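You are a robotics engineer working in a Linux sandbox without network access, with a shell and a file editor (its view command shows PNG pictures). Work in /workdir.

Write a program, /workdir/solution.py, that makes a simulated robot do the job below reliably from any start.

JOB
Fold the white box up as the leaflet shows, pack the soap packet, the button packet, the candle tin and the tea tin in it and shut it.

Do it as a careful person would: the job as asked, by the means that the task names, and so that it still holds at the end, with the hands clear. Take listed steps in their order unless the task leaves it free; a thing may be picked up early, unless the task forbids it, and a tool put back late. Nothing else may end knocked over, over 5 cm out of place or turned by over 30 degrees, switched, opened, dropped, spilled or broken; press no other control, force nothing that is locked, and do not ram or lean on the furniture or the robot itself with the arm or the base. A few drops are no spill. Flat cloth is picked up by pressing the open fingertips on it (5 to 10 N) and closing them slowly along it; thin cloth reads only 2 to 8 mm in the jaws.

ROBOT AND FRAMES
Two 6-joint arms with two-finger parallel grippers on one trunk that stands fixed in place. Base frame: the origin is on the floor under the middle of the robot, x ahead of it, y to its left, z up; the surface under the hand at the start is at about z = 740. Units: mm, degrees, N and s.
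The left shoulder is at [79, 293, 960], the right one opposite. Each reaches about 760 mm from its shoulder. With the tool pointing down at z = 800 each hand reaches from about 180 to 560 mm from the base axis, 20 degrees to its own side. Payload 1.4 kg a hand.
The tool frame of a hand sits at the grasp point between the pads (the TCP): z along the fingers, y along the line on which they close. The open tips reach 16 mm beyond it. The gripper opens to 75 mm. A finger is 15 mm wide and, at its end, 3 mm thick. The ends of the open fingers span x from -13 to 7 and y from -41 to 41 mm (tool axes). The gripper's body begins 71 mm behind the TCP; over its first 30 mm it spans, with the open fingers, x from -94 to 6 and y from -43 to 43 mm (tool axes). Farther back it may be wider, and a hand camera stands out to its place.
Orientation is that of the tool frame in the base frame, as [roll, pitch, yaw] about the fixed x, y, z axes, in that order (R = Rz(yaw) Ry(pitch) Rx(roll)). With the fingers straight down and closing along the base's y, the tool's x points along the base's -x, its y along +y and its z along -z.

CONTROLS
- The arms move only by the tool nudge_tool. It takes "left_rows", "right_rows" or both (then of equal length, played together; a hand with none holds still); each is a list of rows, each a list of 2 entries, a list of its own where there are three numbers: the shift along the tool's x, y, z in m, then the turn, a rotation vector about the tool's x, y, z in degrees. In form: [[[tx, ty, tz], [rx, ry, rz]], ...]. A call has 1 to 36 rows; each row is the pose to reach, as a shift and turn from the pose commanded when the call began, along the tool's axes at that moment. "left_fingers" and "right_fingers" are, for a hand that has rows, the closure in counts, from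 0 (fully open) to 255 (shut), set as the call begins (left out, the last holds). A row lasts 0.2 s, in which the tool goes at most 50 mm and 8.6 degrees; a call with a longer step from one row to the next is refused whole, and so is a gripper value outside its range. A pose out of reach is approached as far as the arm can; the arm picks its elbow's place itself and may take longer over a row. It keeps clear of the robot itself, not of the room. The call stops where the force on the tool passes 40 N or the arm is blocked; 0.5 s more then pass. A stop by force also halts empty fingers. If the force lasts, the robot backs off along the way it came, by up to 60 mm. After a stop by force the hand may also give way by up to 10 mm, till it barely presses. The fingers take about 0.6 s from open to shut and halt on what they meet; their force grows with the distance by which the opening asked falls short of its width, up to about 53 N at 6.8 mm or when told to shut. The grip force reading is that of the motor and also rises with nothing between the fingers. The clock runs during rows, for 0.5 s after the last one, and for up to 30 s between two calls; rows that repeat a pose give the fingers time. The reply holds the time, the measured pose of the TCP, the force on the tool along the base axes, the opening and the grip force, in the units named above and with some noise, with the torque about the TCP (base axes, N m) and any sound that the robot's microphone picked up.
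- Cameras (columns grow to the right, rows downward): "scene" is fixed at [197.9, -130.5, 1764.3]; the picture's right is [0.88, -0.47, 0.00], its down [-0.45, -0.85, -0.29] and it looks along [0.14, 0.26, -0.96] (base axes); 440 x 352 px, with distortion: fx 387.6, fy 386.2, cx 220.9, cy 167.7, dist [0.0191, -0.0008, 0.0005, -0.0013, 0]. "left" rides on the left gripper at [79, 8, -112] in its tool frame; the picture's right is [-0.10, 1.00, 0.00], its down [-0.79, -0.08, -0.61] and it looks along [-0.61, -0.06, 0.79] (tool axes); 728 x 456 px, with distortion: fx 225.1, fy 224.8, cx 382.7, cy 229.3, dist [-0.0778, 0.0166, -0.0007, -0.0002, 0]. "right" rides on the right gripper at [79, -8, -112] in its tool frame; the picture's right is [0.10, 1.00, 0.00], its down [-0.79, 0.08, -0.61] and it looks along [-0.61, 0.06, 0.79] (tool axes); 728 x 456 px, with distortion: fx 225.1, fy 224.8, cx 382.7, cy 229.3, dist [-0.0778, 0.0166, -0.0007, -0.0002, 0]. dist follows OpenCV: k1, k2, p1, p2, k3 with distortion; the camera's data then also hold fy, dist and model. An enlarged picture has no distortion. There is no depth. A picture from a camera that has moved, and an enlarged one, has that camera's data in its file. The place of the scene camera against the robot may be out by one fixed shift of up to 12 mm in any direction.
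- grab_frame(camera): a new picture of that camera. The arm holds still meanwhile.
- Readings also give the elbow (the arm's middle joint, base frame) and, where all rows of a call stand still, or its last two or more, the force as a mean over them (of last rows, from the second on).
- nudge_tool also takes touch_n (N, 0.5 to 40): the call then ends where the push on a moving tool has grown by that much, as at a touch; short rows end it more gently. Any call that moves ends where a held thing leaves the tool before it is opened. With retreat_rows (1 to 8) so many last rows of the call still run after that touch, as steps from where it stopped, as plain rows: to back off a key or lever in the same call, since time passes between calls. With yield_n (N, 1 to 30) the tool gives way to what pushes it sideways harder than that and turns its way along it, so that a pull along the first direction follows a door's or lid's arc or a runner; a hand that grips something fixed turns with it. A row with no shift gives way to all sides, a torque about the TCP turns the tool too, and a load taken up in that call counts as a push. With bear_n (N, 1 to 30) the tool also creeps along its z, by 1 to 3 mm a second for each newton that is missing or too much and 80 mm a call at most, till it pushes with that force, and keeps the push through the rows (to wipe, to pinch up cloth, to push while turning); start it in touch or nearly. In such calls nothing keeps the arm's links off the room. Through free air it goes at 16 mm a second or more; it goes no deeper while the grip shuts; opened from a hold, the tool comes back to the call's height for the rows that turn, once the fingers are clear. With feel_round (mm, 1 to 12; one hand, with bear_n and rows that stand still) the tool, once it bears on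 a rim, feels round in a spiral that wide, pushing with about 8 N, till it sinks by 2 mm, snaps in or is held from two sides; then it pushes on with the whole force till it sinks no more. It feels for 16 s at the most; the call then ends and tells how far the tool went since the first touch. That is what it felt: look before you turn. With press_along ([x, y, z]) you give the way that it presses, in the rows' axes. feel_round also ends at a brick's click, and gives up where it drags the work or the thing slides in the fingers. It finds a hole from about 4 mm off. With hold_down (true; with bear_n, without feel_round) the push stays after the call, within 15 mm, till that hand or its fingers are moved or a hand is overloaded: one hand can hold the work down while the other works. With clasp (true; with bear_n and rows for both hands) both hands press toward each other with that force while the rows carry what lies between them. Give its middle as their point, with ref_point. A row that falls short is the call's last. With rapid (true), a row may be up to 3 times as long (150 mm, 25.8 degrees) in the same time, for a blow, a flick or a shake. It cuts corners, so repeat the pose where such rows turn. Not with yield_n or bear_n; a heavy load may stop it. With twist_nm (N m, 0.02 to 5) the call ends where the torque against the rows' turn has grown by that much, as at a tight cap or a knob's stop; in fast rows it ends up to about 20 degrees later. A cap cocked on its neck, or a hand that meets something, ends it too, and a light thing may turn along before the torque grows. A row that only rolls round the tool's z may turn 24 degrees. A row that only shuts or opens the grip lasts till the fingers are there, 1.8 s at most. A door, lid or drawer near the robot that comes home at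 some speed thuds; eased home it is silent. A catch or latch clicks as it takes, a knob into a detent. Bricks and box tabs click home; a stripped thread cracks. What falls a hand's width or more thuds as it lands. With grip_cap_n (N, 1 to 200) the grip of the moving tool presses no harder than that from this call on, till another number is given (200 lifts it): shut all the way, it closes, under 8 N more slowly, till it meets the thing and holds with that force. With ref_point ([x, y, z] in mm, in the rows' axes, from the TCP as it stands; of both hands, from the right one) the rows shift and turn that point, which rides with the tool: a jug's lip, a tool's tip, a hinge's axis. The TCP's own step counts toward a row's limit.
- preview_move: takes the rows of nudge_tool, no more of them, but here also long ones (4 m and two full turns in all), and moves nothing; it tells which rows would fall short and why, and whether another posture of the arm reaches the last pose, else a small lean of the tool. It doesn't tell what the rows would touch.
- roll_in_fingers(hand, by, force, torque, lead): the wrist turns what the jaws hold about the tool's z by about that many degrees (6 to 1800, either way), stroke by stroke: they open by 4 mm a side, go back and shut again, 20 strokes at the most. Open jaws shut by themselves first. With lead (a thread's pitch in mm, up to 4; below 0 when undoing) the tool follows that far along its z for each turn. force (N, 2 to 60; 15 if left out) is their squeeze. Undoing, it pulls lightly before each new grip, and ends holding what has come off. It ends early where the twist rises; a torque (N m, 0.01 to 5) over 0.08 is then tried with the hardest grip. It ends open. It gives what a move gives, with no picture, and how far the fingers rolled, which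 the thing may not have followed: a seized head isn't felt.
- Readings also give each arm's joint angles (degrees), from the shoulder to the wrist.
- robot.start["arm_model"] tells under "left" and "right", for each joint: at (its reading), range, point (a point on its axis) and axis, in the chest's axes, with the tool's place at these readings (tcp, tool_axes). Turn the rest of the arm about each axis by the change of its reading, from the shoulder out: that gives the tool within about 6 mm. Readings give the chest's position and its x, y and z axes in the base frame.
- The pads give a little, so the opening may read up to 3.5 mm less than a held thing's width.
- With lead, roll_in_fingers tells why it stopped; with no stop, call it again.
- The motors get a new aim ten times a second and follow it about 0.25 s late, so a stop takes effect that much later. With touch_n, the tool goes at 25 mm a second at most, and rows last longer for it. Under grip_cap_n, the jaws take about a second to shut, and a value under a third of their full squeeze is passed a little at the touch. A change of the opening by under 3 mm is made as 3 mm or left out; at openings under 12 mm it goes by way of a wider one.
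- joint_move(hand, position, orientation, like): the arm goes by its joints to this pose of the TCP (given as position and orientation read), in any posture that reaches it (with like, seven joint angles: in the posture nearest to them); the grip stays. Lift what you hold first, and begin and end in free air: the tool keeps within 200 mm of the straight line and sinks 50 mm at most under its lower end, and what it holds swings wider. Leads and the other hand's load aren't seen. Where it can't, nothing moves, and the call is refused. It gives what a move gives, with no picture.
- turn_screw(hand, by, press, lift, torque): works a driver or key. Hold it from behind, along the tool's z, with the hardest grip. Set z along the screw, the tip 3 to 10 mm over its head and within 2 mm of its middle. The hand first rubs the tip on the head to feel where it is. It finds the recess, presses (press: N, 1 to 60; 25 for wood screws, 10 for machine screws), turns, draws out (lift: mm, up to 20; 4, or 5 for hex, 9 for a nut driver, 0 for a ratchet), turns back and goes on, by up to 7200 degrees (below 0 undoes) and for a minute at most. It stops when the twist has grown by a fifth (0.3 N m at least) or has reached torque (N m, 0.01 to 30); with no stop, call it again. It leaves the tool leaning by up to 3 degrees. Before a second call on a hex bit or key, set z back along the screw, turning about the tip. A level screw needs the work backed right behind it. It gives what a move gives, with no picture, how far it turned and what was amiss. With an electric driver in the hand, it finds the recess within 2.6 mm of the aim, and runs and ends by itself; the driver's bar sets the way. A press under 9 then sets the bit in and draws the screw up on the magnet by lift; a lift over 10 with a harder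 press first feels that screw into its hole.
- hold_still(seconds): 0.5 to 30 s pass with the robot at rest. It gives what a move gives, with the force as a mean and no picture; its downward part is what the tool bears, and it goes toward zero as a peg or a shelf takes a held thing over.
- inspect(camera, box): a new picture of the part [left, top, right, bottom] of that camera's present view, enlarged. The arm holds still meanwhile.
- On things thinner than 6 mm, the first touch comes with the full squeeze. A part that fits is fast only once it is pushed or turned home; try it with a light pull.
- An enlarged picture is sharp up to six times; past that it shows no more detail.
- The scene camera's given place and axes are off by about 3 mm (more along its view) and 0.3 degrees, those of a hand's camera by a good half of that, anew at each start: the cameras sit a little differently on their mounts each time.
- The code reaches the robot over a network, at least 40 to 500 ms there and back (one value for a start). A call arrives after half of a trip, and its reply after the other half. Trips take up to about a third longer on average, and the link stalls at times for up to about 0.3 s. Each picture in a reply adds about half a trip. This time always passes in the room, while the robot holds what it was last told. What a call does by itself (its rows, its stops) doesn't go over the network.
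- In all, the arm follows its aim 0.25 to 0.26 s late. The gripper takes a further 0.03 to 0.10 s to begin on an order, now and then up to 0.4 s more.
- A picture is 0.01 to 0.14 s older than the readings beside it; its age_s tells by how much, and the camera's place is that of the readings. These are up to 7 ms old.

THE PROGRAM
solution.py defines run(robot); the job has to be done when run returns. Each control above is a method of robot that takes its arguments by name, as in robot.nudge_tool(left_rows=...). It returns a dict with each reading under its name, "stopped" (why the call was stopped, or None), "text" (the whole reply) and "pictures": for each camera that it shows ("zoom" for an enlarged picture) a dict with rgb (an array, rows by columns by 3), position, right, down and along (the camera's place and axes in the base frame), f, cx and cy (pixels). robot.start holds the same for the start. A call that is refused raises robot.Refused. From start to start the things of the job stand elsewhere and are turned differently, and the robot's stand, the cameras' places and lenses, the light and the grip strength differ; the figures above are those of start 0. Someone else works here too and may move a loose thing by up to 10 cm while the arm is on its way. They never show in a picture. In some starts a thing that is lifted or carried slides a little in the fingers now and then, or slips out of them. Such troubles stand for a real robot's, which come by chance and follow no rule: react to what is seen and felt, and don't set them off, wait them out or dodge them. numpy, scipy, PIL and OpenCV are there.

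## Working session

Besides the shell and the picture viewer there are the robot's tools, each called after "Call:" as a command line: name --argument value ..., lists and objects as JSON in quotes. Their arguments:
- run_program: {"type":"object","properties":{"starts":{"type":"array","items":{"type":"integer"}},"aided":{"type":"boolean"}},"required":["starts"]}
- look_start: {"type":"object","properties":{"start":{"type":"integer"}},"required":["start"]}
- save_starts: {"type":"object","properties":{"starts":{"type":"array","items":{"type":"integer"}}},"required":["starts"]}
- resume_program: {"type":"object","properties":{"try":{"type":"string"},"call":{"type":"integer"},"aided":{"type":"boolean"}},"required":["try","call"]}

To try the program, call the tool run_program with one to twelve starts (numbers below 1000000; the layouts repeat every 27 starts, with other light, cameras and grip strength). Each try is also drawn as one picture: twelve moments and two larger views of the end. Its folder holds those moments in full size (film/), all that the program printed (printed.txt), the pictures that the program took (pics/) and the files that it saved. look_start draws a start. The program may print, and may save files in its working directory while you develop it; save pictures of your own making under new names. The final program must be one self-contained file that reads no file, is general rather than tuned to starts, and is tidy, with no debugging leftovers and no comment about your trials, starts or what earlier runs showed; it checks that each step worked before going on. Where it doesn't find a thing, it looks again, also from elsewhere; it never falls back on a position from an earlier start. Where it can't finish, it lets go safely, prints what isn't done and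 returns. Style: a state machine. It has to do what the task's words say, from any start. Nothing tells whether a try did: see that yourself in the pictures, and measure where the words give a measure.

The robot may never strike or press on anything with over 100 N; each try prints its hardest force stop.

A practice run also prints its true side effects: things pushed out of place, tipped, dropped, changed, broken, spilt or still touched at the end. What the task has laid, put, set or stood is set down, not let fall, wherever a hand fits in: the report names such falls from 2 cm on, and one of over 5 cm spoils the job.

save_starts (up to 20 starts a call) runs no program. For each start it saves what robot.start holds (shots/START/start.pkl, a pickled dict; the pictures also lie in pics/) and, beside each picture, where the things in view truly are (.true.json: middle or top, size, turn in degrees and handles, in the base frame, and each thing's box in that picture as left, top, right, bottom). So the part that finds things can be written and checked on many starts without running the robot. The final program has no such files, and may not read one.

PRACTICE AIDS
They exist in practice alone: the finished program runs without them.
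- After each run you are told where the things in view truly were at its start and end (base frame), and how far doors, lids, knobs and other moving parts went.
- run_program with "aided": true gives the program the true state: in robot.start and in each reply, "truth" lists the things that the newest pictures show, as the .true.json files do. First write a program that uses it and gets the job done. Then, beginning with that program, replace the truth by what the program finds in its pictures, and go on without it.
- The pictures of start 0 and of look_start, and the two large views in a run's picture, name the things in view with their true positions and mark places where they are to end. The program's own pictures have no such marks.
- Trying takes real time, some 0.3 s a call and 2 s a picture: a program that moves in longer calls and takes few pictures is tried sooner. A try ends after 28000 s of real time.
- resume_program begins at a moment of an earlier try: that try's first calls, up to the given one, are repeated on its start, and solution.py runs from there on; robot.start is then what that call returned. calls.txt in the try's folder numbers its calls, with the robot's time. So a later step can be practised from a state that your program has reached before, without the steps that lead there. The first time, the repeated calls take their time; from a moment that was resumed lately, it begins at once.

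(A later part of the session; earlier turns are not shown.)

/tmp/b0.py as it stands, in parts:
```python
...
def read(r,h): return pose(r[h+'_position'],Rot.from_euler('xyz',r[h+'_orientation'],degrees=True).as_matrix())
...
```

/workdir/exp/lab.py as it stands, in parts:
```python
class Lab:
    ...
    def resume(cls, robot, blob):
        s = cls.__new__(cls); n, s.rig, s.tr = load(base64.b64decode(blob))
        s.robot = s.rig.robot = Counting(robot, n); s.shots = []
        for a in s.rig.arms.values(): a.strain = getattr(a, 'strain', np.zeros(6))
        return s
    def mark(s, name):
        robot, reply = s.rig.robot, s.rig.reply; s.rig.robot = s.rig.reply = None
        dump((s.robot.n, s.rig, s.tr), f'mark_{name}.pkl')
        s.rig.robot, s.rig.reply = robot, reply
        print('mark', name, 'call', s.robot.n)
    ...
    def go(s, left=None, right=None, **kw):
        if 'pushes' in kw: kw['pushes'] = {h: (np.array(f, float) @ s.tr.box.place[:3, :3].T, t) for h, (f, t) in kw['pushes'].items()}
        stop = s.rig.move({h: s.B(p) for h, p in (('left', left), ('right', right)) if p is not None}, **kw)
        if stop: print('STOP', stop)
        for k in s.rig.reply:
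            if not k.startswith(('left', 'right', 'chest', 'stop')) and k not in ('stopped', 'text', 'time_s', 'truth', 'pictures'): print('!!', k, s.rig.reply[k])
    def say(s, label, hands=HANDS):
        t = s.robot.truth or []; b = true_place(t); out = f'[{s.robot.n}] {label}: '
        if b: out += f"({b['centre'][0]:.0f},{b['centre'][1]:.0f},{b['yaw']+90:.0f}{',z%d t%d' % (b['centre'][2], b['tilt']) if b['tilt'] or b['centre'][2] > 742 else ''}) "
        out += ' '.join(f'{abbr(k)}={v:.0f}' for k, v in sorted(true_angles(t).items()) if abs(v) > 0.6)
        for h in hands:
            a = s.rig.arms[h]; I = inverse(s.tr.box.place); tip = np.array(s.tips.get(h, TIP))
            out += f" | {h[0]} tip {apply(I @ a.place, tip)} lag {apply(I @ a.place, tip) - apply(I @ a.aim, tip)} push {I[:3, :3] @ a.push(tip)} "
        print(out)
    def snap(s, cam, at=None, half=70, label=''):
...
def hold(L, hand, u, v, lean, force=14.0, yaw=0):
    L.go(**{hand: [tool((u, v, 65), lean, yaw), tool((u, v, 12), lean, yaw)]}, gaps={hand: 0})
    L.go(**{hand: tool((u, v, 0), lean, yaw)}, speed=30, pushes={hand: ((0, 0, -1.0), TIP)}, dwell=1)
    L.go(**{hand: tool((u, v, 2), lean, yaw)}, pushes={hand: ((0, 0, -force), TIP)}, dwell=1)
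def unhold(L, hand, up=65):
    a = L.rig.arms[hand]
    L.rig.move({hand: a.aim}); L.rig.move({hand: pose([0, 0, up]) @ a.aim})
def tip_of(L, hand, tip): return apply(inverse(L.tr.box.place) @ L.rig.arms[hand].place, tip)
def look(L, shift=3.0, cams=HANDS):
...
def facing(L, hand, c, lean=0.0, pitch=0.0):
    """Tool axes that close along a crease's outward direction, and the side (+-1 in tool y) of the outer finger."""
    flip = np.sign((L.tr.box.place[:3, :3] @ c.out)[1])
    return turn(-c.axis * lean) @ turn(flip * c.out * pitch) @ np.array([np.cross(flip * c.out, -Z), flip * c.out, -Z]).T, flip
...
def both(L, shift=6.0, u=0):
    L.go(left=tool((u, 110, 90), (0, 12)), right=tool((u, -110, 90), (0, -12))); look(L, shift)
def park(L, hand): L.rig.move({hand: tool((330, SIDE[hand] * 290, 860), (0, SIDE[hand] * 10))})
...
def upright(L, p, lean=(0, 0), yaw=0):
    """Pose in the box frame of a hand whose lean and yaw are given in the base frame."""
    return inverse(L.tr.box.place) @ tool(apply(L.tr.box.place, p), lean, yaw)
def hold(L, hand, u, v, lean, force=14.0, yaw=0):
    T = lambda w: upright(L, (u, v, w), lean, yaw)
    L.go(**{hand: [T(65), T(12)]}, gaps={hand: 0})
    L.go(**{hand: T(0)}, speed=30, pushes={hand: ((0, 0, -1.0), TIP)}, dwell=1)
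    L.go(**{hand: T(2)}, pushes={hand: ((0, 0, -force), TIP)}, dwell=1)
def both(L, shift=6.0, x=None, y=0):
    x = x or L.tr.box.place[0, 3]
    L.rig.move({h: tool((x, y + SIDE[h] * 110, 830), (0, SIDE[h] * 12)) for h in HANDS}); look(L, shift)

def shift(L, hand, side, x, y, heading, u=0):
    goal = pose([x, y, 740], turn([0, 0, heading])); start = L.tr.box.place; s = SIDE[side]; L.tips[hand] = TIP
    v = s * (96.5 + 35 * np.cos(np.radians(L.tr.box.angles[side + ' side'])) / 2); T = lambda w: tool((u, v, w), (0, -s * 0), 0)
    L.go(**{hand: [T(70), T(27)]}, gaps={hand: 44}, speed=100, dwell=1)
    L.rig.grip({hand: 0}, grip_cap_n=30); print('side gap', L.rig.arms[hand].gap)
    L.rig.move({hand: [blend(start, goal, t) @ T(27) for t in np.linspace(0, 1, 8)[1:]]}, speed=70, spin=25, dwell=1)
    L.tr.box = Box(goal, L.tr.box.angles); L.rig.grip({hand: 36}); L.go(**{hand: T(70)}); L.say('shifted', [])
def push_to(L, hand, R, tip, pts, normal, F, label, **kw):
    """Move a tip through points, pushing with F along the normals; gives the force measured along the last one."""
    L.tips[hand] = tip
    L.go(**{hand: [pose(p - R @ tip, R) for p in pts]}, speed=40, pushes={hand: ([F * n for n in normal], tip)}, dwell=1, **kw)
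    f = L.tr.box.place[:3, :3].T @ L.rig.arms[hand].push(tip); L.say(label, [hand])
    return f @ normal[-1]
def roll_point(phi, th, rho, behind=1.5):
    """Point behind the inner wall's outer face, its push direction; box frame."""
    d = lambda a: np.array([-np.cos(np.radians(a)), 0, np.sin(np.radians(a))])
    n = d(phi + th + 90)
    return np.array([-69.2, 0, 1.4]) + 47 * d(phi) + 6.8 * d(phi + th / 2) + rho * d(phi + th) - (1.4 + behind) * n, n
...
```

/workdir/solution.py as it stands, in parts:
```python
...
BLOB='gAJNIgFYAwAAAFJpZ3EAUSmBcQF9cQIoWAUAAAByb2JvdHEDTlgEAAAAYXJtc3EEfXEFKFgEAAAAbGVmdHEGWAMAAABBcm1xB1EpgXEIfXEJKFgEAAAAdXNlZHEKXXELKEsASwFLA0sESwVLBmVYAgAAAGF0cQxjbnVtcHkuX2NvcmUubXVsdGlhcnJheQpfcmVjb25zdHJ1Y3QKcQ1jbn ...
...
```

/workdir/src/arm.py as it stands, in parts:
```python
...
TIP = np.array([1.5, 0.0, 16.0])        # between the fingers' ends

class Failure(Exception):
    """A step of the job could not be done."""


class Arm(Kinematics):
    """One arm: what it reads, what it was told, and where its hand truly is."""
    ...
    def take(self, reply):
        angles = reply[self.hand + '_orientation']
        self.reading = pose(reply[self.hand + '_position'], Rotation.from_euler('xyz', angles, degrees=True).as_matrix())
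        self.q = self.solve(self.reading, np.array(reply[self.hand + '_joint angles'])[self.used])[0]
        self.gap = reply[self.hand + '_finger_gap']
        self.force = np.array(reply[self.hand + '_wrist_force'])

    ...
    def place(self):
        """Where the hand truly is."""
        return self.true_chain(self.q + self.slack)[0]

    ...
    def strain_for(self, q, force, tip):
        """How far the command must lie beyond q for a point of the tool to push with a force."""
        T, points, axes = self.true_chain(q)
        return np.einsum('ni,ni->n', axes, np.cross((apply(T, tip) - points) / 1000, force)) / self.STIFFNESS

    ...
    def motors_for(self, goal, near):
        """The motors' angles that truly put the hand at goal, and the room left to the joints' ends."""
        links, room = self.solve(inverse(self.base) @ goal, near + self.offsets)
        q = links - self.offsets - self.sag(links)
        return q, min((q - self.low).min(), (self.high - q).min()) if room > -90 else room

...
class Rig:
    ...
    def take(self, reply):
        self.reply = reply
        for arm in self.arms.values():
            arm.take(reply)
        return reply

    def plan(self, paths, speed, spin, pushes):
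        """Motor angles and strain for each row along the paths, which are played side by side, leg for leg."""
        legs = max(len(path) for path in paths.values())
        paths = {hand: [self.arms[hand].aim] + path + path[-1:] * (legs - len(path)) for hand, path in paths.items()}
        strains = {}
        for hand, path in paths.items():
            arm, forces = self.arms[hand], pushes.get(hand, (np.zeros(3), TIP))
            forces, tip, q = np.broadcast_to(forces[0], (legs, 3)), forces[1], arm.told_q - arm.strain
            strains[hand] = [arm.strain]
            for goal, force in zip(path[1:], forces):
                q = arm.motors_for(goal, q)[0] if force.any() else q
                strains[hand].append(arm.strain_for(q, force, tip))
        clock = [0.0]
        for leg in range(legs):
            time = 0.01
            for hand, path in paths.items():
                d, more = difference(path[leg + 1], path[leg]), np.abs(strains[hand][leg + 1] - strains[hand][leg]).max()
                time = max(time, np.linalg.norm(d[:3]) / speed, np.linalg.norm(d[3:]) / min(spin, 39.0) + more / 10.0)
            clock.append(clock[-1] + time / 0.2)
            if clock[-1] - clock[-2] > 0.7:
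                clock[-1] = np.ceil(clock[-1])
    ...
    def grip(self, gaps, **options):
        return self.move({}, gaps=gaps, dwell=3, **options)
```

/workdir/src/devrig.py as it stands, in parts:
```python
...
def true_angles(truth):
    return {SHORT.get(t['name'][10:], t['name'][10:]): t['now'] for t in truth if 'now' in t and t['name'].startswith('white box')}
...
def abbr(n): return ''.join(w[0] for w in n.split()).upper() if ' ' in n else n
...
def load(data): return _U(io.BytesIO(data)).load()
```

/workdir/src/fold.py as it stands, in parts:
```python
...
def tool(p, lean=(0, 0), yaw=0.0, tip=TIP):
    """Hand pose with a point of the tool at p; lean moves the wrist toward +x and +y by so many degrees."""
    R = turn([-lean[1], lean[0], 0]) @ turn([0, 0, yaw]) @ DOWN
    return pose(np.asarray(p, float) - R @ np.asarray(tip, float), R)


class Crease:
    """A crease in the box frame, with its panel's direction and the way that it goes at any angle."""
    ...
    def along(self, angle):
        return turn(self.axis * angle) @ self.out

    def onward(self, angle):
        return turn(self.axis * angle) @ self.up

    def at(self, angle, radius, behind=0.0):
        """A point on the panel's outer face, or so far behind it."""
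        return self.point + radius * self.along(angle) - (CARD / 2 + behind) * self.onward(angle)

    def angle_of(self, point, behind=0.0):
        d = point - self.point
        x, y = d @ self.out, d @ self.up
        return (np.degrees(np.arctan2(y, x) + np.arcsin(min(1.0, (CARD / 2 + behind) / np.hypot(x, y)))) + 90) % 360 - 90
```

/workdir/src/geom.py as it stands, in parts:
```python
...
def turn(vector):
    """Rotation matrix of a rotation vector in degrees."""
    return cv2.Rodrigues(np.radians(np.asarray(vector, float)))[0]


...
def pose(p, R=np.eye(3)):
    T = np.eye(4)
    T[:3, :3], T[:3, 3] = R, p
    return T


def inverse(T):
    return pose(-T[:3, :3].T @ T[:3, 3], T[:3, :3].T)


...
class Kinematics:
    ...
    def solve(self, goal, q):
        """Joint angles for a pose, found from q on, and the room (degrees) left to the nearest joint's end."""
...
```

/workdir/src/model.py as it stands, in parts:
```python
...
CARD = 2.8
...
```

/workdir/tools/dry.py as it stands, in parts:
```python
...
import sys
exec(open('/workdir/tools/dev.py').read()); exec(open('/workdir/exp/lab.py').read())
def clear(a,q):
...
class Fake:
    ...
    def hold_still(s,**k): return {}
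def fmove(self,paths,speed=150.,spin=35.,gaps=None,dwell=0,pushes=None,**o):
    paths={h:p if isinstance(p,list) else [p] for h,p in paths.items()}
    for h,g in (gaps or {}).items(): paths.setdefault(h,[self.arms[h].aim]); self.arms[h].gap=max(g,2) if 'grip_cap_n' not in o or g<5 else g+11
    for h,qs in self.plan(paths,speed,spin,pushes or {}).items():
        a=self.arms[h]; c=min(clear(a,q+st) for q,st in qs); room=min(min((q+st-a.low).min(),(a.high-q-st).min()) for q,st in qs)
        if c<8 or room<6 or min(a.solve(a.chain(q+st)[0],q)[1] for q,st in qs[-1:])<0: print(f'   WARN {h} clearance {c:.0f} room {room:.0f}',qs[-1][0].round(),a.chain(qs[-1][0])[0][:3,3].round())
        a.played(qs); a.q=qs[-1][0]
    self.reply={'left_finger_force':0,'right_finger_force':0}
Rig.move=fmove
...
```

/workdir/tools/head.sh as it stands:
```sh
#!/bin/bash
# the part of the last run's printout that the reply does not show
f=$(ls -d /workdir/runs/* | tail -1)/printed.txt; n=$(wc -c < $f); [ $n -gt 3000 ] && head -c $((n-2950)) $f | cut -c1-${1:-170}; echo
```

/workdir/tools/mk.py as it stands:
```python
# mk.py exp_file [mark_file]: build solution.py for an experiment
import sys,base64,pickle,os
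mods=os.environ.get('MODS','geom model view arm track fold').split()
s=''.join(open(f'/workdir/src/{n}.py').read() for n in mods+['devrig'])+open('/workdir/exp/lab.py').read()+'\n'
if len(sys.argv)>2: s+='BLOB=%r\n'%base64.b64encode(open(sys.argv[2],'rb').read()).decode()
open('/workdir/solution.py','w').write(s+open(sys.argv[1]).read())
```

```bash
cd /workdir && cat > exp/e18.py <<'EOF'
def trial(L, hand, name, cap, spin, press, a_extra=0.8, goal=18, depth=49, shift=3.4, slide=0, lean0=0):
    c = Crease(L.tr.box, name); c.point = c.point + shift * c.out; r = depth; a = L.rig.arms[hand]; G = 70
    R0, flip = facing(L, hand, c)
    inner = lambda g: np.array([1.5, -flip * (g / 2 + 1), 16])
    def P(anchor, tilt, g):
        R = turn(c.axis * tilt) @ R0
        return pose(anchor - R @ inner(g), R)
    anchor = c.point + slide * c.axis + (r + 4 - G - 1) * c.out + CARD / 2 * Z
    a0 = -np.degrees(CARD / G) - a_extra
    push = lambda g, f=press: {hand: (-f * Z, inner(g))}
    L.go(**{hand: [P(anchor + 25 * Z, 0, G), P(anchor + 10 * Z, a0, G)]}, gaps={hand: G}, grip_cap_n=cap)
    L.go(**{hand: P(anchor - 3 * Z, a0, G)}, speed=30, pushes=push(0, 1.0), dwell=1)
    L.go(**{hand: P(anchor, a0, G - 4)}, speed=30, pushes=push(G * 0.8), dwell=1)
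    L.go(**{hand: P(anchor, a0, G - 4)}, gaps={hand: G - 22}, grip_cap_n=cap, pushes=push(G * 0.8), dwell=3)
    g = a.gap; f = L.rig.reply[hand + '_finger_force']
    A = lambda: sum(true_angles(L.robot.truth).get(k, np.nan) for k in ('rim', 'inner'))
    tilt = lambda: np.degrees(np.arcsin((inverse(L.tr.box.place) @ a.place)[:3, 2] @ c.out))
    out = f'cap {cap} spin {spin} press {press} extra {a_extra}: gap {g} F {f} tilt {tilt():.1f} A {A():.1f}'
    anchor[:2] = tip_of(L, hand, inner(g))[:2]; back = g + 1 - r
    def state(t):
        d = np.array([back + r * np.cos(np.radians(t)), r * np.sin(np.radians(t)) - CARD])
        return np.degrees(np.arctan2(d[1], d[0])), np.hypot(*d) - 1
    for t in (5, goal):
        L.go(**{hand: P(anchor, *state(t))}, spin=spin, pushes=push(g * 1.2), dwell=1); out += f' | {t}: gap {a.gap} F {L.rig.reply[hand + "_finger_force"]} tilt {tilt():.1f} A {A():.1f}'
    L.rig.take(L.robot.hold_still(seconds=3)); out += f' | 3s: gap {a.gap} A {A():.1f}'
    L.go(**{hand: P(anchor, state(goal)[0], G)}, gaps={hand: 75}, pushes=push(G), dwell=1)
    L.go(**{hand: [P(anchor, state(goal)[0], G), P(anchor + 25 * Z, 0, G)]}); print(out, f'rest {A():.1f}')
def run(robot):
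    L=Lab.resume(robot,BLOB); hand='right'
    park(L,'left'); L.go(right=upright(L,(-135,0,70)))
    for cap,spin,press,ex in ((10,14,22,.8),(10,5,22,.8),(14,14,22,.8),(14,14,22,3),(18,14,25,.8),(7,14,16,.8),(10,14,22,3),(14,30,22,.8),(24,14,25,.8)):
        trial(L,hand,'rim',cap,spin,press,ex,slide=15)
EOF
python3 tools/mk.py exp/e18.py runs/031_start20/mark_across.pkl
```

```text
(no output)
```

Call:
resume_program --try "031_start20" --call 290 --aided true

```text
start 20: the program ran to its end; ended at 596 s after 157 calls; force stops 0; side effects: none; picture: runs/033_start20/film.png
truly, at the start (base frame, mm): white box middle [367.0, -48.0, 741.0], turned -92.0 degrees; soap packet middle [405.0, 237.0, 749.0], turned 151.0 degrees; white box inside top [369.0, -48.0, 743.0], turned -92.0 degrees; button packet middle [279.0, -283.0, 749.0], turned 14.0 degrees; candle tin middle [323.0, 162.0, 750.0], turned -76.0 degrees; tea tin middle [466.0, -270.0, 750.0], turned -94.0 degrees; white box left front ear middle [277.0, 75.0, 741.0], turned to -0.0 degrees (shut 90.0, open 0.0); white box right side middle [363.0, -168.0, 741.0], turned to 0.0 degrees (shut 90.0, open 0.0); white box left side middle [372.0, 72.0, 741.0], turned to 0.0 degrees (shut 90.0, open 0.0); white box right front ear middle [268.0, -165.0, 741.0], turned to -0.0 degrees (shut 90.0, open 0.0); white box right back ear middle [455.0, -171.0, 741.0], turned to 0.0 degrees (shut 90.0, open 0.0); white box front wall middle [275.0, -45.0, 741.0], turned to -0.0 degrees (shut 90.0, open 0.0); white box left back ear middle [464.0, 68.0, 741.0], turned to 0.0 degrees (shut 90.0, open 0.0); white box wall top middle [248.0, -44.0, 741.0], turned to -0.0 degrees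 (shut 90.0, open 0.0); white box inner wall middle [221.0, -43.0, 741.0], turned to -0.0 degrees (shut 90.0, open 0.0); white box back wall middle [460.0, -52.0, 741.0], turned to -0.0 degrees (shut 90.0, open 0.0)
truly, at the end (base frame, mm): white box middle [335.0, -4.0, 742.0], turned -1.0 degrees; soap packet middle [400.0, 388.0, 749.0], turned -180.0 degrees; white box inside top [335.0, -2.0, 743.0], turned -1.0 degrees; button packet middle [279.0, -283.0, 749.0], turned 14.0 degrees; candle tin middle [290.0, 387.0, 750.0], turned -77.0 degrees; tea tin middle [466.0, -270.0, 750.0], turned -94.0 degrees; white box inner wall middle [333.0, -150.0, 742.0], turned to 0.2 degrees (shut 90.0, open 0.0); white box wall top middle [334.0, -124.0, 742.0], turned to 0.8 degrees (shut 90.0, open 0.0); white box front wall middle [334.0, -97.0, 741.0], turned to -0.0 degrees (shut 90.0, open 0.0); white box left front ear middle [262.0, -74.0, 770.0], turned to 79.8 degrees (shut 90.0, open 0.0); white box right front ear middle [405.0, -75.0, 769.0], turned to 79.9 degrees (shut 90.0, open 0.0); white box lid flap middle [338.0, 259.0, 742.0], turned to 0.0 degrees (shut 90.0, open 0.0); white box left side middle [234.0, -3.0, 765.0], turned to 79.4 degrees (shut 90.0, open 0.0); white box lid middle [337.0, 176.0, 741.0], turned to 0.0 degrees (shut 90.0, open 0.0); white box right side middle [435.0, -5.0, 765.0], turned to 81.8 degrees (shut 90.0, open 0.0); white box left lid wing middle [227.0, 181.0, 742.0], turned to 0.0 degrees (shut 90.0, open 0.0)
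truly, parts that move: white box left front ear turns from 90 (shut) to 0 (open) degrees: -0 at the start, -0 to 80.1 on the way, 79.8 at the end; white box right side turns from 90 (shut) to 0 (open) degrees: 0 at the start, 0 to 82 on the way, 81.8 at the end; white box left side turns from 90 (shut) to 0 (open) degrees: 0 at the start, 0 to 79.5 on the way, 79.4 at the end; white box right front ear turns from 90 (shut) to 0 (open) degrees: -0 at the start, -0 to 80.3 on the way, 79.9 at the end; white box right back ear turns from 90 (shut) to 0 (open) degrees: 0 at the start, 0 to 74.9 on the way, 74.9 at the end; white box front wall turns from 90 (shut) to 0 (open) degrees: -0 at the start, -0.1 to 0.3 on the way, -0 at the end; white box left back ear turns from 90 (shut) to 0 (open) degrees: 0 at the start, 0 to 74.8 on the way, 74.8 at the end; white box wall top turns from 90 (shut) to 0 (open) degrees: -0 at the start, -0.1 to 8.9 on the way, 0.8 at the end
cap 10 spin 14 press 22 extra 0.8: gap 65.4 F 12.5 tilt -2.1 A 0.2 | 5: gap 65.0 F 12.3 tilt 0.3 A 3.5 | 18: gap 64.2 F 8.2 tilt 9.8 A 16.8 | 3s: gap 64.2 A 16.8 rest 0.4
cap 10 spin 5 press 22 extra 0.8: gap 65.7 F 11.0 tilt -2.1 A 0.4 | 5: gap 65.4 F 10.5 tilt 0.4 A 3.9 | 18: gap 65.0 F 6.5 tilt 9.5 A 16.7 | 3s: gap 65.0 A 16.7 rest 0.4
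cap 14 spin 14 press 22 extra 0.8: gap 66.9 F 9.0 tilt -2.1 A 0.3 | 5: gap 66.9 F 16.4 tilt 0.5 A 4.0 | 18: gap 66.1 F 11.9 tilt 9.6 A 17.1 | 3s: gap 65.7 A 17.1 rest 0.2
cap 14 spin 14 press 22 extra 3: gap 59.7 F 12.2 tilt -2.4 A 0.4 | 5: gap 59.7 F 11.1 tilt 0.3 A 3.6 | 18: gap 55.9 F 9.3 tilt 11.2 A 16.9 | 3s: gap 55.9 A 16.9 rest 0.5
cap 18 spin 14 press 25 extra 0.8: gap 67.6 F 14.7 tilt -2.0 A 0.6 | 5: gap 67.6 F 14.0 tilt 0.0 A 3.5 | 18: gap 66.9 F 16.2 tilt 9.5 A 17.5 | 3s: gap 66.9 A 17.5 rest 0.3
cap 7 spin 14 press 16 extra 0.8: gap 67.3 F 8.7 tilt -2.0 A 0.4 | 5: gap 67.3 F 8.1 tilt 0.4 A 3.8 | 18: gap 63.1 F 0.1 tilt 10.0 A 0.5 | 3s: gap 47.5 A 0.5 rest 0.5
cap 10 spin 14 press 22 extra 3: gap 47.9 F 0.1 tilt -0.4 A 0.0 | 5: gap 48.3 F 0.7 tilt 1.0 A 0.0 | 18: gap 47.9 F 0.0 tilt 13.9 A 0.1 | 3s: gap 47.9 A 0.1 rest 0.2
cap 14 spin 30 press 22 extra 0.8: gap 49.8 F 6.6 tilt 0.2 A 0.0 | 5: gap 48.6 F 0.5 tilt 0.9 A 0.2 | 18: gap 48.3 F 0.0 tilt 13.0 A 0.2 | 3s: gap 47.9 A 0.2 rest 0.4
cap 24 spin 14 press 25 extra 0.8: gap 69.2 F 21.4 tilt -1.9 A 0.2 | 5: gap 68.8 F 20.9 tilt 0.4 A 3.6 | 18: gap 57.8 F 9.3 tilt 10.7 A 14.9 | 3s: gap 49.0 A 1.0 rest 1.0
```

```bash
cd /workdir
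cat >> exp/lab.py <<'EOF'
def grab(L, hand, name, at, yaw, cap=30, opening=40, low=27):
    """Grip a standing wall from above at (u, v); yaw in the box frame. Gives the pose in the box frame."""
    T = lambda w: tool((*at, w), (0, 0), yaw); L.tips[hand] = TIP
    L.go(**{hand: [T(85), T(68)]}, gaps={hand: opening}, spin=60); L.go(**{hand: T(low)}, speed=80, dwell=1)
    L.rig.grip({hand: 0}, grip_cap_n=cap); print(name, 'gap', L.rig.arms[hand].gap)
    return T(low)
def under(L, hand, name, depth, lean, G, reach=12, slide=0.0):
    c = Crease(L.tr.box, name); R, flip = facing(L, hand, c, lean); tip = np.array([1.5, flip * (G / 2 + 1.5), 14.5]); L.tips[hand] = tip
    P = lambda r, w: pose(c.point + r * c.out + w * Z + slide * c.axis - R @ tip, R)
    L.go(**{hand: [P(depth + 16, 50), P(depth + 16, 10)]}, gaps={hand: G})
    L.go(**{hand: [P(depth + 10, 2), P(depth - reach - 3, 2.5)]}, speed=40, dwell=1); L.say(name + ' under', [hand])
def swing(L, hand, name, goal, radius, lean, G, first=18, step=22, slide=0.0, verbose=True):
    c = Crease(L.tr.box, name); R, flip = facing(L, hand, c, lean); tip = L.tips[hand]
    A = lambda t: pose(c.at(t, radius, 2) + slide * c.axis - R @ tip, R)
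    T, last = 2.0, first - 8
    for t in [first] + list(np.linspace(first, goal, 1 + int(np.ceil((goal - first) / step))))[1:] + [goal]:
        ts = np.linspace(last, t, 3)[1:]; last = t
        L.go(**{hand: [A(t) for t in ts]}, speed=50, pushes={hand: ([T * c.onward(t) - (1 if t < 40 else 0) * c.along(t) for t in ts], tip)}, dwell=1)
        a = c.angle_of(tip_of(L, hand, tip), 2); f = L.tr.box.place[:3, :3].T @ L.rig.arms[hand].push(tip); T = min(f @ c.onward(a), 8.0)
        if verbose or t == goal: L.say(f'   {t:.0f} reads {a:.0f} r {np.linalg.norm(np.cross(tip_of(L, hand, tip) - c.point, c.axis)):.0f} ax {-f @ c.along(a):.1f} tr {T:.1f}', [])
    return R, tip, A, T
EOF
sed -i "s/if abs(v) > 0.6)\n        for h in hands/X/" exp/lab.py
python3 - <<'EOF'
s=open('/workdir/exp/lab.py').read()
s=s.replace("""out += ' '.join(f'{abbr(k)}={v:.0f}' for k, v in sorted(true_angles(t).items()) if abs(v) > 0.6)""",
"""old = s.__dict__.setdefault('said', {}); new = {k: v for k, v in true_angles(t).items() if abs(v - old.get(k, 0)) > 0.9}; old |= new
        out += ' '.join(f'{abbr(k)}={v:.0f}' for k, v in sorted(new.items()))""")
open('/workdir/exp/lab.py','w').write(s)
EOF
cat > exp/e19.py <<'EOF'
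def run(robot):
    L=Lab.resume(robot,BLOB); hand='right'; lean=48; G=30
    L.go(right=upright(L,(-190,0,80),(0,-30)))
    T=grab(L,'left','side',(20,102),-180)
    L.go(left=pose(24*Z)@T,dwell=1); L.say('lifted',['left'])
    under(L,hand,'front',99.5,lean,G); L.snap('right')
    L.go(left=pose(3*Z)@T,speed=50,dwell=1); L.rig.grip({'left':36}); L.go(left=pose(45*Z)@T); L.say('set down',[hand])
    hold(L,'left',25,0,(0,25),20); L.say('held',[hand])
    R,tip,A,F=swing(L,hand,'front',96,86,lean,G)
    for th in (25,45,65,80):
        p,n=roll_point(90,th,33); F=min(8,push_to(L,hand,R,tip,[p],[n],F,f'th {th}'))
    L.mark('wall')
    pts=[roll_point(90,50,33)[0],roll_point(70,35,33)[0],roll_point(45,15,33,8)[0]]
    L.go(right=[pose(p-R@tip,R) for p in pts+[pts[-1]+[-10,0,35]]],speed=80); L.say('released',[]); L.snap('right'); L.mark('wall2')
EOF
python3 tools/dry.py exp/e19.py runs/031_start20/mark_across.pkl 2>&1 | grep -i -E "warn|err|fail"; python3 tools/mk.py exp/e19.py runs/031_start20/mark_across.pkl
```

```text
(no output)
```

Call:
resume_program --try "031_start20" --call 290 --aided true

```text
start 20: the program ran to its end; ended at 430 s after 50 calls; force stops 0; side effects: flat box is still touched; picture: runs/034_start20/film.png
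truly, at the start (base frame, mm): white box middle [367.0, -48.0, 741.0], turned -92.0 degrees; soap packet middle [405.0, 237.0, 749.0], turned 151.0 degrees; white box inside top [369.0, -48.0, 743.0], turned -92.0 degrees; button packet middle [279.0, -283.0, 749.0], turned 14.0 degrees; candle tin middle [323.0, 162.0, 750.0], turned -76.0 degrees; tea tin middle [466.0, -270.0, 750.0], turned -94.0 degrees; white box left front ear middle [277.0, 75.0, 741.0], turned to -0.0 degrees (shut 90.0, open 0.0); white box right side middle [363.0, -168.0, 741.0], turned to 0.0 degrees (shut 90.0, open 0.0); white box left side middle [372.0, 72.0, 741.0], turned to 0.0 degrees (shut 90.0, open 0.0); white box right front ear middle [268.0, -165.0, 741.0], turned to -0.0 degrees (shut 90.0, open 0.0); white box right back ear middle [455.0, -171.0, 741.0], turned to 0.0 degrees (shut 90.0, open 0.0); white box front wall middle [275.0, -45.0, 741.0], turned to -0.0 degrees (shut 90.0, open 0.0); white box left back ear middle [464.0, 68.0, 741.0], turned to 0.0 degrees (shut 90.0, open 0.0); white box wall top middle [248.0, -44.0, 741.0], turned to -0.0 degrees (shut 90.0, open 0.0); white box inner wall middle [221.0, -43.0, 741.0], turned to -0.0 degrees (shut 90.0, open 0.0); white box back wall middle [460.0, -52.0, 741.0], turned to -0.0 degrees (shut 90.0, open 0.0)
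truly, at the end (base frame, mm): white box middle [329.0, 5.0, 741.0], turned 0.0 degrees; soap packet middle [400.0, 388.0, 749.0], turned -180.0 degrees; white box inside top [329.0, 6.0, 743.0], turned 0.0 degrees; button packet middle [279.0, -283.0, 749.0], turned 14.0 degrees; candle tin middle [290.0, 387.0, 750.0], turned -77.0 degrees; tea tin middle [466.0, -270.0, 750.0], turned -94.0 degrees; white box inner wall middle [329.0, -101.0, 809.0], turned to 1.5 degrees (shut 90.0, open 0.0); white box back wall middle [329.0, 97.0, 741.0], turned to 0.0 degrees (shut 90.0, open 0.0); white box right back ear middle [411.0, 77.0, 773.0], turned to 74.8 degrees (shut 90.0, open 0.0); white box wall top middle [329.0, -91.0, 784.0], turned to 8.4 degrees (shut 90.0, open 0.0); white box right side middle [434.0, 5.0, 763.0], turned to 67.1 degrees (shut 90.0, open 0.0); white box left back ear middle [246.0, 78.0, 773.0], turned to 74.8 degrees (shut 90.0, open 0.0); white box front wall middle [329.0, -77.0, 761.0], turned to 57.5 degrees (shut 90.0, open 0.0); white box left side middle [223.0, 5.0, 763.0], turned to 66.1 degrees (shut 90.0, open 0.0); white box right front ear middle [407.0, -64.0, 774.0], turned to 84.7 degrees (shut 90.0, open 0.0); white box left front ear middle [249.0, -65.0, 775.0], turned to 81.1 degrees (shut 90.0, open 0.0)
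truly, parts that move: white box left front ear turns from 90 (shut) to 0 (open) degrees: -0 at the start, -0 to 143.1 on the way, 81.1 at the end; white box right side turns from 90 (shut) to 0 (open) degrees: 0 at the start, 0 to 81.8 on the way, 67.1 at the end; white box left side turns from 90 (shut) to 0 (open) degrees: 0 at the start, 0 to 90 on the way, 66.1 at the end; white box right front ear turns from 90 (shut) to 0 (open) degrees: -0 at the start, -0 to 148.8 on the way, 84.7 at the end; white box right back ear turns from 90 (shut) to 0 (open) degrees: 0 at the start, 0 to 74.9 on the way, 74.8 at the end; white box front wall turns from 90 (shut) to 0 (open) degrees: -0 at the start, -0 to 104.5 on the way, 57.5 at the end; white box left back ear turns from 90 (shut) to 0 (open) degrees: 0 at the start, 0 to 74.8 on the way, 74.8 at the end; white box wall top turns from 90 (shut) to 0 (open) degrees: -0 at the start, -0 to 23 on the way, 8.4 at the end
side gap 2.3
[300] lifted: (330,1,90,z753 t5) LBE=75 LFE=80 LS=85 RBE=75 RFE=80 | l tip [ 22.  102.   47.1] lag [ 2.1  0.  -3.9] push [-0.   0.4  2.2] 
[304] front under: (328,4,90,z752 t6) front=1 | r tip [-158.     0.2    3. ] lag [-4.3  0.1 -0.9] push [ 2.1 -0.3 -1.2] 
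[311] set down: (329,4,90,z742 t1) front=2 inner=1 LS=81 RS=82 rim=1 | r tip [-157.7    0.3    2.9] lag [-4.   0.2 -1. ] push [ 1.8 -0.3 -1. ] 
[317] held: (329,5,90) front=4 | r tip [-157.3    0.3    2.7] lag [-3.6  0.2 -1.2] push [ 1.5 -0.2 -0.7] 
[319]    18 reads 18 r 86 ax 0.9 tr 1.9: (329,5,90) front=12 inner=5 rim=6
[321]    38 reads 36 r 86 ax -0.1 tr 2.0: (329,5,90) front=26 inner=7 rim=8
[323]    57 reads 55 r 87 ax 0.8 tr 2.4: (329,5,90) front=44
[325]    76 reads 76 r 87 ax 0.4 tr 2.1: (329,5,90) front=66 LFE=84 LS=79 RFE=84 RS=80
[327]    96 reads 95 r 87 ax 0.8 tr 2.7: (329,5,90) front=86 LFE=88 RFE=88
[329]    96 reads 96 r 88 ax 0.4 tr 2.7: (329,5,90) front=87 inner=6 rim=7
[331] th 25: (329,5,90) front=91 LFE=91 RFE=91 | r tip [-57.9   1.3  87.4] lag [-1.5  1.2  1.3] push [ 3.8 -0.3 -2.2] 
[333] th 45: (329,5,90) front=94 inner=8 LFE=110 LS=78 RFE=112 rim=10 | r tip [-53.2   1.6  75.1] lag [-7.8  1.5 -4.9] push [ 5.7  0.  -3.3] 
[335] th 65: (329,5,90) front=101 inner=10 LFE=134 LS=70 RFE=147 RS=74 rim=14 | r tip [-45.1   2.4  67.4] lag [-8.2  2.3 -3.3] push [ 6.6 -0.1 -6.9] 
[337] th 80: (329,5,90) front=104 LFE=143 LS=68 RFE=149 RS=70 rim=23 | r tip [-39.6   2.1  62.8] lag [-6.7  1.9  0.6] push [  5.9  -0.3 -10.5] 
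mark wall call 337
[339] released: (329,5,90) front=58 inner=2 LFE=81 LS=66 RFE=85 RS=67 rim=8
mark wall2 call 340
```

```bash
cd /workdir
cat > /tmp/lean.py <<'EOF'
exec(open('/workdir/tools/dev.py').read())
st=pickle.load(open('/workdir/shots/20/start.pkl','rb')); a=Arm(st,'right'); print(a.low,a.high)
for x in (260,300,340,400):
  row=[]
  for y in (-40,-100,-150,-200,-260):
    q=a.q; best=None
    for lean in range(0,80,2):
        q,room=a.solve(tool((x,y,795),(0,lean)),q)
        if room<6: break
        best=lean
    row.append(f'{best}(j{np.argmin(np.minimum(q-a.low,a.high-q))+1})')
  print(x,row)
EOF
python3 /tmp/lean.py
```

```text
[-148.  -88.    2.  -88.    2. -118.] [173. 118. 175.  88. 178. 118.]
260 ['32(j4)', '42(j4)', '50(j4)', '58(j4)', '68(j4)']
300 ['30(j4)', '38(j4)', '48(j4)', '56(j4)', '66(j4)']
340 ['26(j4)', '36(j4)', '44(j4)', '52(j4)', '62(j4)']
400 ['16(j4)', '28(j4)', '36(j4)', '46(j4)', '56(j4)']
```

```bash
cd /workdir && python3 - <<'EOF'
s=open('src/arm.py').read()
old=s[s.index("            arm, forces = self.arms[hand], pushes.get"):s.index("        clock = [0.0]")]
new='''            arm, push = self.arms[hand], pushes.get(hand, (np.zeros(3), TIP))
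            if push is KEEP:
                strains[hand] = [arm.strain] + [arm.told_q - arm.q] * legs
                continue
            q, strains[hand] = arm.told_q - arm.strain, [arm.strain]
            for goal, force in zip(path[1:], np.broadcast_to(push[0], (legs, 3))):
                q = arm.motors_for(goal, q)[0] if force.any() else q
                strains[hand].append(arm.strain_for(q, force, push[1]))
'''
s=s.replace(old,new).replace("\n\nclass Failure","KEEP = 'keep'                           # a push: go on bearing the load that the arm now has\n\n\nclass Failure")
open('src/arm.py','w').write(s)
s=open('exp/lab.py').read()
s=s.replace("kw['pushes'] = {h: (np.array(f, float) @ s.tr.box.place[:3, :3].T, t) for h, (f, t) in kw['pushes'].items()}",
 "kw['pushes'] = {h: p if p is KEEP else (np.array(p[0], float) @ s.tr.box.place[:3, :3].T, p[1]) for h, p in kw['pushes'].items()}")
s+='''
def follow(L, hand, poses, label, **kw):
    L.go(**{hand: poses}, pushes={hand: KEEP}, dwell=1, **({'speed': 50} | kw)); L.say(label, [hand])
'''
open('exp/lab.py','w').write(s)
EOF
cat > exp/e20.py <<'EOF'
def raise_front(L):
    hand='right'; lean=48; G=30
    L.go(right=upright(L,(-190,0,80),(0,-30)))
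    T=grab(L,'left','side',(20,102),-180)
    L.go(left=pose(20*Z)@T,dwell=1)
    under(L,hand,'front',99.5,lean,G,reach=9)
    L.go(left=pose(3*Z)@T,speed=50,dwell=1); L.rig.grip({'left':36}); L.go(left=pose(45*Z)@T)
    hold(L,'left',35,12,(0,42),18)
    R,tip,A,F=swing(L,hand,'front',98,86,lean,G,verbose=False)
    L.go(right=[A(t) for t in (80,60,40)]+[pose([-12,0,30])@A(40)],speed=100); L.say('released',[])
    look(L,5,('right',)); L.mark('wall')
def turn_over(L):
    hand='right'; c=Crease(L.tr.box,'front'); L.tips[hand]=TIP
    def P(phi,th,rho=22):
        R=facing(L,hand,c,90-phi-th)[0]; return pose(roll_point(phi,th,rho,-1.4)[0]-R@TIP,R)
    L.go(right=[P(50,3,65),P(50,3)],gaps={hand:40},speed=80,dwell=1); L.rig.grip({hand:0},grip_cap_n=35); L.say(f'gripped {L.rig.arms[hand].gap}',[hand])
    for phi,th in ((50,22),(48,42),(45,62),(42,80),(40,84)):
        follow(L,hand,[P(phi,th)],f'{phi} {th}')
    L.go(right=[P(46,60),P(48,42)],dwell=1); L.rig.grip({hand:36}); L.go(right=P(48,42,65)); L.say('released',[]); L.mark('over')
def cage(L):
    hand='right'; c=Crease(L.tr.box,'front'); G=44
    def P(p,lean,G):
        R,flip=facing(L,hand,c,lean); tip=np.array([1.5,-flip*(G/2+1.5),15]); L.tips[hand]=tip
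        return pose(np.array(p,float)-R@tip,R)
    p=roll_point(48,38,33,14)[0]
    L.go(right=[P(p+[-5,0,35],20,G),P(p,20,G)],gaps={hand:G},speed=100)
    for phi,th in ((70,48),(86,62),(90,78),(90,92)):
        follow(L,hand,[P(roll_point(phi,th,33)[0],20,G)],f'{phi} {th}')
    for G,lean,z in ((42,14,45),(38,8,36),(32,3,28),(25,0,21),(18,0,17)):
        follow(L,hand,[P((-71.5+G*np.cos(np.radians(lean))+1.5,0,z),lean,G)],f'G {G} z {z}',gaps={hand:G},grip_cap_n=200)
    L.go(right=P((-59.5,0,18),0,9),gaps={hand:0},dwell=4); L.say(f'shut {L.rig.arms[hand].gap}',[hand]); print(L.rig.reply['text'][-200:])
    L.rig.grip({hand:36}); L.go(right=pose(55*Z)@P((-59.5,0,18),0,9)); L.say('released',[])
def run(robot):
    L=Lab.resume(robot,BLOB)
    raise_front(L); turn_over(L); cage(L); unhold(L,'left'); both(L); L.mark('tray')
EOF
python3 tools/dry.py exp/e20.py runs/031_start20/mark_across.pkl 2>&1 | grep -i -E "warn|err|fail"; python3 tools/mk.py exp/e20.py runs/031_start20/mark_across.pkl
```

```text
KeyError: 'text'
```

```bash
cd /workdir && sed -i "s/'right_finger_force':0}/'right_finger_force':0,'text':''}/" tools/dry.py && python3 tools/dry.py exp/e20.py runs/031_start20/mark_across.pkl 2>&1 | grep -i -E "warn|err|fail"; python3 tools/mk.py exp/e20.py runs/031_start20/mark_across.pkl
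```

```text
(no output)
```

Call:
resume_program --try "031_start20" --call 290 --aided true

```text
start 20: the program ran to its end; ended at 477 s after 95 calls; force stops 0; side effects: flat box front is still touched; flat box inner is still touched; picture: runs/035_start20/film.png
truly, at the start (base frame, mm): white box middle [367.0, -48.0, 741.0], turned -92.0 degrees; soap packet middle [405.0, 237.0, 749.0], turned 151.0 degrees; white box inside top [369.0, -48.0, 743.0], turned -92.0 degrees; button packet middle [279.0, -283.0, 749.0], turned 14.0 degrees; candle tin middle [323.0, 162.0, 750.0], turned -76.0 degrees; tea tin middle [466.0, -270.0, 750.0], turned -94.0 degrees; white box left front ear middle [277.0, 75.0, 741.0], turned to -0.0 degrees (shut 90.0, open 0.0); white box right side middle [363.0, -168.0, 741.0], turned to 0.0 degrees (shut 90.0, open 0.0); white box left side middle [372.0, 72.0, 741.0], turned to 0.0 degrees (shut 90.0, open 0.0); white box right front ear middle [268.0, -165.0, 741.0], turned to -0.0 degrees (shut 90.0, open 0.0); white box right back ear middle [455.0, -171.0, 741.0], turned to 0.0 degrees (shut 90.0, open 0.0); white box front wall middle [275.0, -45.0, 741.0], turned to -0.0 degrees (shut 90.0, open 0.0); white box left back ear middle [464.0, 68.0, 741.0], turned to 0.0 degrees (shut 90.0, open 0.0); white box wall top middle [248.0, -44.0, 741.0], turned to -0.0 degrees (shut 90.0, open 0.0); white box inner wall middle [221.0, -43.0, 741.0], turned to -0.0 degrees (shut 90.0, open 0.0); white box back wall middle [460.0, -52.0, 741.0], turned to -0.0 degrees (shut 90.0, open 0.0)
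truly, at the end (base frame, mm): white box middle [331.0, -57.0, 811.0], turned 1.0 degrees; soap packet middle [400.0, 388.0, 749.0], turned -180.0 degrees; white box inside top [332.0, -56.0, 813.0], turned 1.0 degrees; button packet middle [279.0, -283.0, 749.0], turned 14.0 degrees; tea tin middle [466.0, -270.0, 750.0], turned -94.0 degrees; white box inner wall middle [336.0, -113.0, 844.0], turned to 105.7 degrees (shut 90.0, open 0.0); white box front wall middle [335.0, -130.0, 830.0], turned to 84.7 degrees (shut 90.0, open 0.0); white box lid middle [330.0, 123.0, 822.0], turned to 0.2 degrees (shut 90.0, open 0.0); white box wall top middle [338.0, -132.0, 856.0], turned to 32.2 degrees (shut 90.0, open 0.0); white box right front ear middle [402.0, -124.0, 823.0], turned to 89.2 degrees (shut 90.0, open 0.0); white box left front ear middle [267.0, -126.0, 838.0], turned to 89.2 degrees (shut 90.0, open 0.0); white box back wall middle [331.0, 35.0, 817.0], turned to -0.6 degrees (shut 90.0, open 0.0); white box lid flap middle [330.0, 206.0, 827.0], turned to 0.2 degrees (shut 90.0, open 0.0); white box right lid wing middle [439.0, 127.0, 810.0], turned to 0.9 degrees (shut 90.0, open 0.0); white box right side middle [430.0, -57.0, 824.0], turned to 88.9 degrees (shut 90.0, open 0.0); white box left side middle [238.0, -60.0, 846.0], turned to 88.9 degrees (shut 90.0, open 0.0)
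truly, parts that move: white box left front ear turns from 90 (shut) to 0 (open) degrees: -0 at the start, -0 to 91.4 on the way, 89.2 at the end; white box right side turns from 90 (shut) to 0 (open) degrees: 0 at the start, 0 to 92.1 on the way, 88.9 at the end; white box left side turns from 90 (shut) to 0 (open) degrees: 0 at the start, 0 to 90 on the way, 88.9 at the end; white box right front ear turns from 90 (shut) to 0 (open) degrees: -0 at the start, -0 to 90 on the way, 89.2 at the end; white box right back ear turns from 90 (shut) to 0 (open) degrees: 0 at the start, 0 to 76.7 on the way, 74.9 at the end; white box front wall turns from 90 (shut) to 0 (open) degrees: -0 at the start, -0 to 90.6 on the way, 84.7 at the end; white box left back ear turns from 90 (shut) to 0 (open) degrees: 0 at the start, 0 to 74.8 on the way, 74.6 at the end; white box wall top turns from 90 (shut) to 0 (open) degrees: -0 at the start, -0 to 57.3 on the way, 32.2 at the end
 0.4  0.  -0.2] 
[337] 50 22: (337,5,88) front=58 inner=6 rim=6 | r tip [-106.8    0.2   67.5] lag [2.8 0.  3.3] push [-0.3 -0.1 -1.6] 
[339] 48 42: (337,5,88) front=61 inner=14 LFE=81 rim=13 | r tip [-98.6  -1.   70.5] lag [ 4.6 -1.2  5.8] push [-1.1 -0.5 -4. ] 
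[341] 45 62: (337,5,88) front=48 inner=44 LFE=80 rim=14 | r tip [-100.7   -0.1   64.1] lag [-2.9 -0.2  1.8] push [-1.9 -0.5 -3.8] 
[343] 42 80: (337,5,88) front=43 inner=66 rim=13 | r tip [-98.5  -0.8  58.7] lag [-5.  -0.9  0.4] push [-1.5 -0.2 -2.9] 
[345] 40 84: (337,5,88) inner=69 | r tip [-97.7  -0.8  58. ] lag [-3.8 -0.9  1.4] push [-0.7  0.1 -3.1] 
[351] released: (337,5,88) front=46 inner=36 rim=1
mark over call 351
[355] 70 48: (337,5,88) front=72 inner=40 LFE=84 LS=77 rim=2 | r tip [-77.3   0.7  81.1] lag [-5.4  0.6 -1.7] push [ 1.7  0.5 -1.6] 
[357] 86 62: (337,5,88) front=90 inner=50 LFE=90 rim=6 | r tip [-47.1   1.3  73.7] lag [-4.   1.2 -0.5] push [ 2.8  0.4 -2.2] 
[359] 90 78: (337,5,88) inner=64 rim=10 | r tip [-37.7   1.5  66.8] lag [-4.4  1.3  3.4] push [ 5.   0.3 -5. ] 
[361] 90 92: (337,5,88) inner=75 LFE=91 LS=78 | r tip [-29.2   0.5  60.1] lag [2.2 0.3 5.3] push [ 6.   0.  -6.9] 
[363] G 42 z 45: (337,5,88) inner=85 LS=79 rim=11 | r tip [-29.6   0.5  52.9] lag [-0.2  0.3  8. ] push [  6.5  -0.3 -11. ] 
[365] G 38 z 36: (337,5,88) inner=97 LS=80 | r tip [-31.8   0.2  44.5] lag [0.7 0.1 8.5] push [  6.2  -0.4 -14.7] 
[367] G 32 z 28: (337,5,88) inner=111 LS=82 rim=13 | r tip [-36.8  -0.1  34.7] lag [ 1.3 -0.2  6.7] push [  5.5  -0.5 -17.5] 
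[369] G 25 z 21: (337,5,88) inner=116 LS=84 rim=22 | r tip [-43.6  -0.2  29.3] lag [ 1.5 -0.4  8.3] push [  5.3  -0.6 -21.2] 
STOP stopped in row 2 (right hand): the held thing left the tool; the commanded pose is now the measured one
[371] G 18 z 17: (337,4,88) inner=124 LFE=90 LS=87 RBE=76 RS=90 rim=44 | r tip [-53.2   1.    5.1] lag [ 0.5  0.2 -0.1] push [0. 0. 0.] 
[373] shut 8.4: (337,6,87,z743 t1) inner=122 RS=92 rim=57 | r tip [-61.2   1.1   7.8] lag [ -1.5   0.9 -10.2] push [-0.3  0.1  4.9] 

right_elbow: [213.1, -179.9, 1158.1]
right joints allow a turn about the tool's z of: [80.0, -160.0]
chest position: [-0.1, 0.1, 959.9]
chest axes: [[1.0, 0.0, 0.0], [0.0, 1.0, 0.0], [0.0, 0.0, 1.0]]
[377] released: (337,-16,87,z767 t11) back=4 front=85 inner=106 RBE=74 RS=88 rim=28
[385] look 0.12 [335.   -1.1 740. ] 86.5 true ([331.0, -57.0, 811.0], 91.0) front=85 inner=106 LBE=75 LFE=89 LS=89 RBE=75 RFE=89 RS=89 RW=1 rim=32
mark tray call 385
```

```bash
cd /workdir && tools/head.sh 150
cat > exp/e21.py <<'EOF'
def roll_point(phi, rim, inner, rho, behind=1.5):
    d = lambda a: np.array([-np.cos(np.radians(a)), 0, np.sin(np.radians(a))])
    n = d(phi + rim + inner + 90)
    return np.array([-69.2, 0, 1.4]) + 47 * d(phi) + 6.8 * d(phi + rim) + rho * d(phi + rim + inner) - (1.4 + behind) * n
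def turn_over(L):
    hand='right'; c=Crease(L.tr.box,'front'); L.tips[hand]=TIP
    def P(phi,rim,inner,rho=22):
        R=facing(L,hand,c,90-phi-rim-inner)[0]; return pose(roll_point(phi,rim,inner,rho,-1.4)-R@TIP,R)
    L.go(right=[P(50,1,1,65),P(50,1,1)],gaps={hand:40},speed=80,dwell=1); L.rig.grip({hand:0},grip_cap_n=35); L.say(f'gripped {L.rig.arms[hand].gap}',[hand])
    for phi,rim,inner,H,V in ((90,3,3,3,4),(90,14,10,2.5,9),(90,27,10,2.5,9),(70,47,10,-1,8),(48,69,10,-4,7)):
        F=H*c.onward(phi)-V*c.along(phi)
        L.go(right=P(phi,rim,inner),pushes={hand:(F,TIP)},dwell=1,speed=50); L.say(f'{phi} {rim}',[hand])
    L.go(right=[P(48,55,5),P(48,38,0)],dwell=1); L.rig.grip({hand:36}); L.go(right=P(48,38,0,65)); L.say('released',[]); L.mark('over')
def cage(L):
    hand='right'; c=Crease(L.tr.box,'front'); G=44
    def P(p,lean,G):
        R,flip=facing(L,hand,c,lean); tip=np.array([1.5,-flip*(G/2+1.5),15]); L.tips[hand]=tip
        return pose(np.array(p,float)-R@tip,R)
    p=roll_point(48,36,0,33,14)
    L.go(right=[P(p+[-5,0,35],20,G),P(p,20,G)],gaps={hand:G},speed=100)
    for a in ((70,44,3),(86,56,6),(90,70,9),(90,84,10)):
        follow(L,hand,[P(roll_point(*a,30),20,G)],f'{a}')
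    for G,lean,z in ((42,14,40),(38,8,33),(32,3,26),(25,0,20),(18,0,17)):
        follow(L,hand,[P((-71.5+G*np.cos(np.radians(lean))+1.5,0,z),lean,G)],f'G {G} z {z}',gaps={hand:G},grip_cap_n=200)
    L.go(right=P((-59.5,0,18),0,9),gaps={hand:0},dwell=4); L.say(f'shut {L.rig.arms[hand].gap}',[hand]); L.mark('shut')
    L.rig.grip({hand:70}); L.say('open',[]); L.go(right=pose(55*Z)@P((-59.5,0,18),0,9)); L.say('released',[])
def run(robot):
    L=Lab.resume(robot,BLOB)
    turn_over(L); cage(L); unhold(L,'left'); both(L); L.mark('tray')
EOF
python3 tools/dry.py exp/e21.py runs/035_start20/mark_wall.pkl 2>&1 | grep -i -E "warn|err|fail"; python3 tools/mk.py exp/e21.py runs/035_start20/mark_wall.pkl
```

```text
side gap 2.3
[304] front under: (328,4,90,z750 t5) LBE=75 LFE=80 LS=86 RBE=75 RFE=80 | r tip [-160.7   -0.6    2.8] lag [-4.  -0.8 -1.1] push [ 2.  -0.3 -1. ] 
[326]    98 reads 97 r 88 ax 0.8 tr 3.

Failure: the right hand cannot reach [337. -41. 826.] (joints [ 48.  63.  50.  90. 109.  53.])
```

```bash
cd /workdir && python3 - <<'EOF'
s=open('exp/e20.py').read(); t=open('exp/e21.py').read()
t=s[:s.index('def turn_over')]+t.replace("    turn_over(L); cage","    park(L,'left'); shift(L,'right','right',325,-60,90); both(L,y=-60); raise_front(L); turn_over(L); cage")
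open('exp/e21.py','w').write(t)
EOF
python3 tools/dry.py exp/e21.py runs/031_start20/mark_ears.pkl 2>&1 | grep -i -E "warn|err|fail"; python3 tools/mk.py exp/e21.py runs/031_start20/mark_ears.pkl
```

```text
(no output)
```

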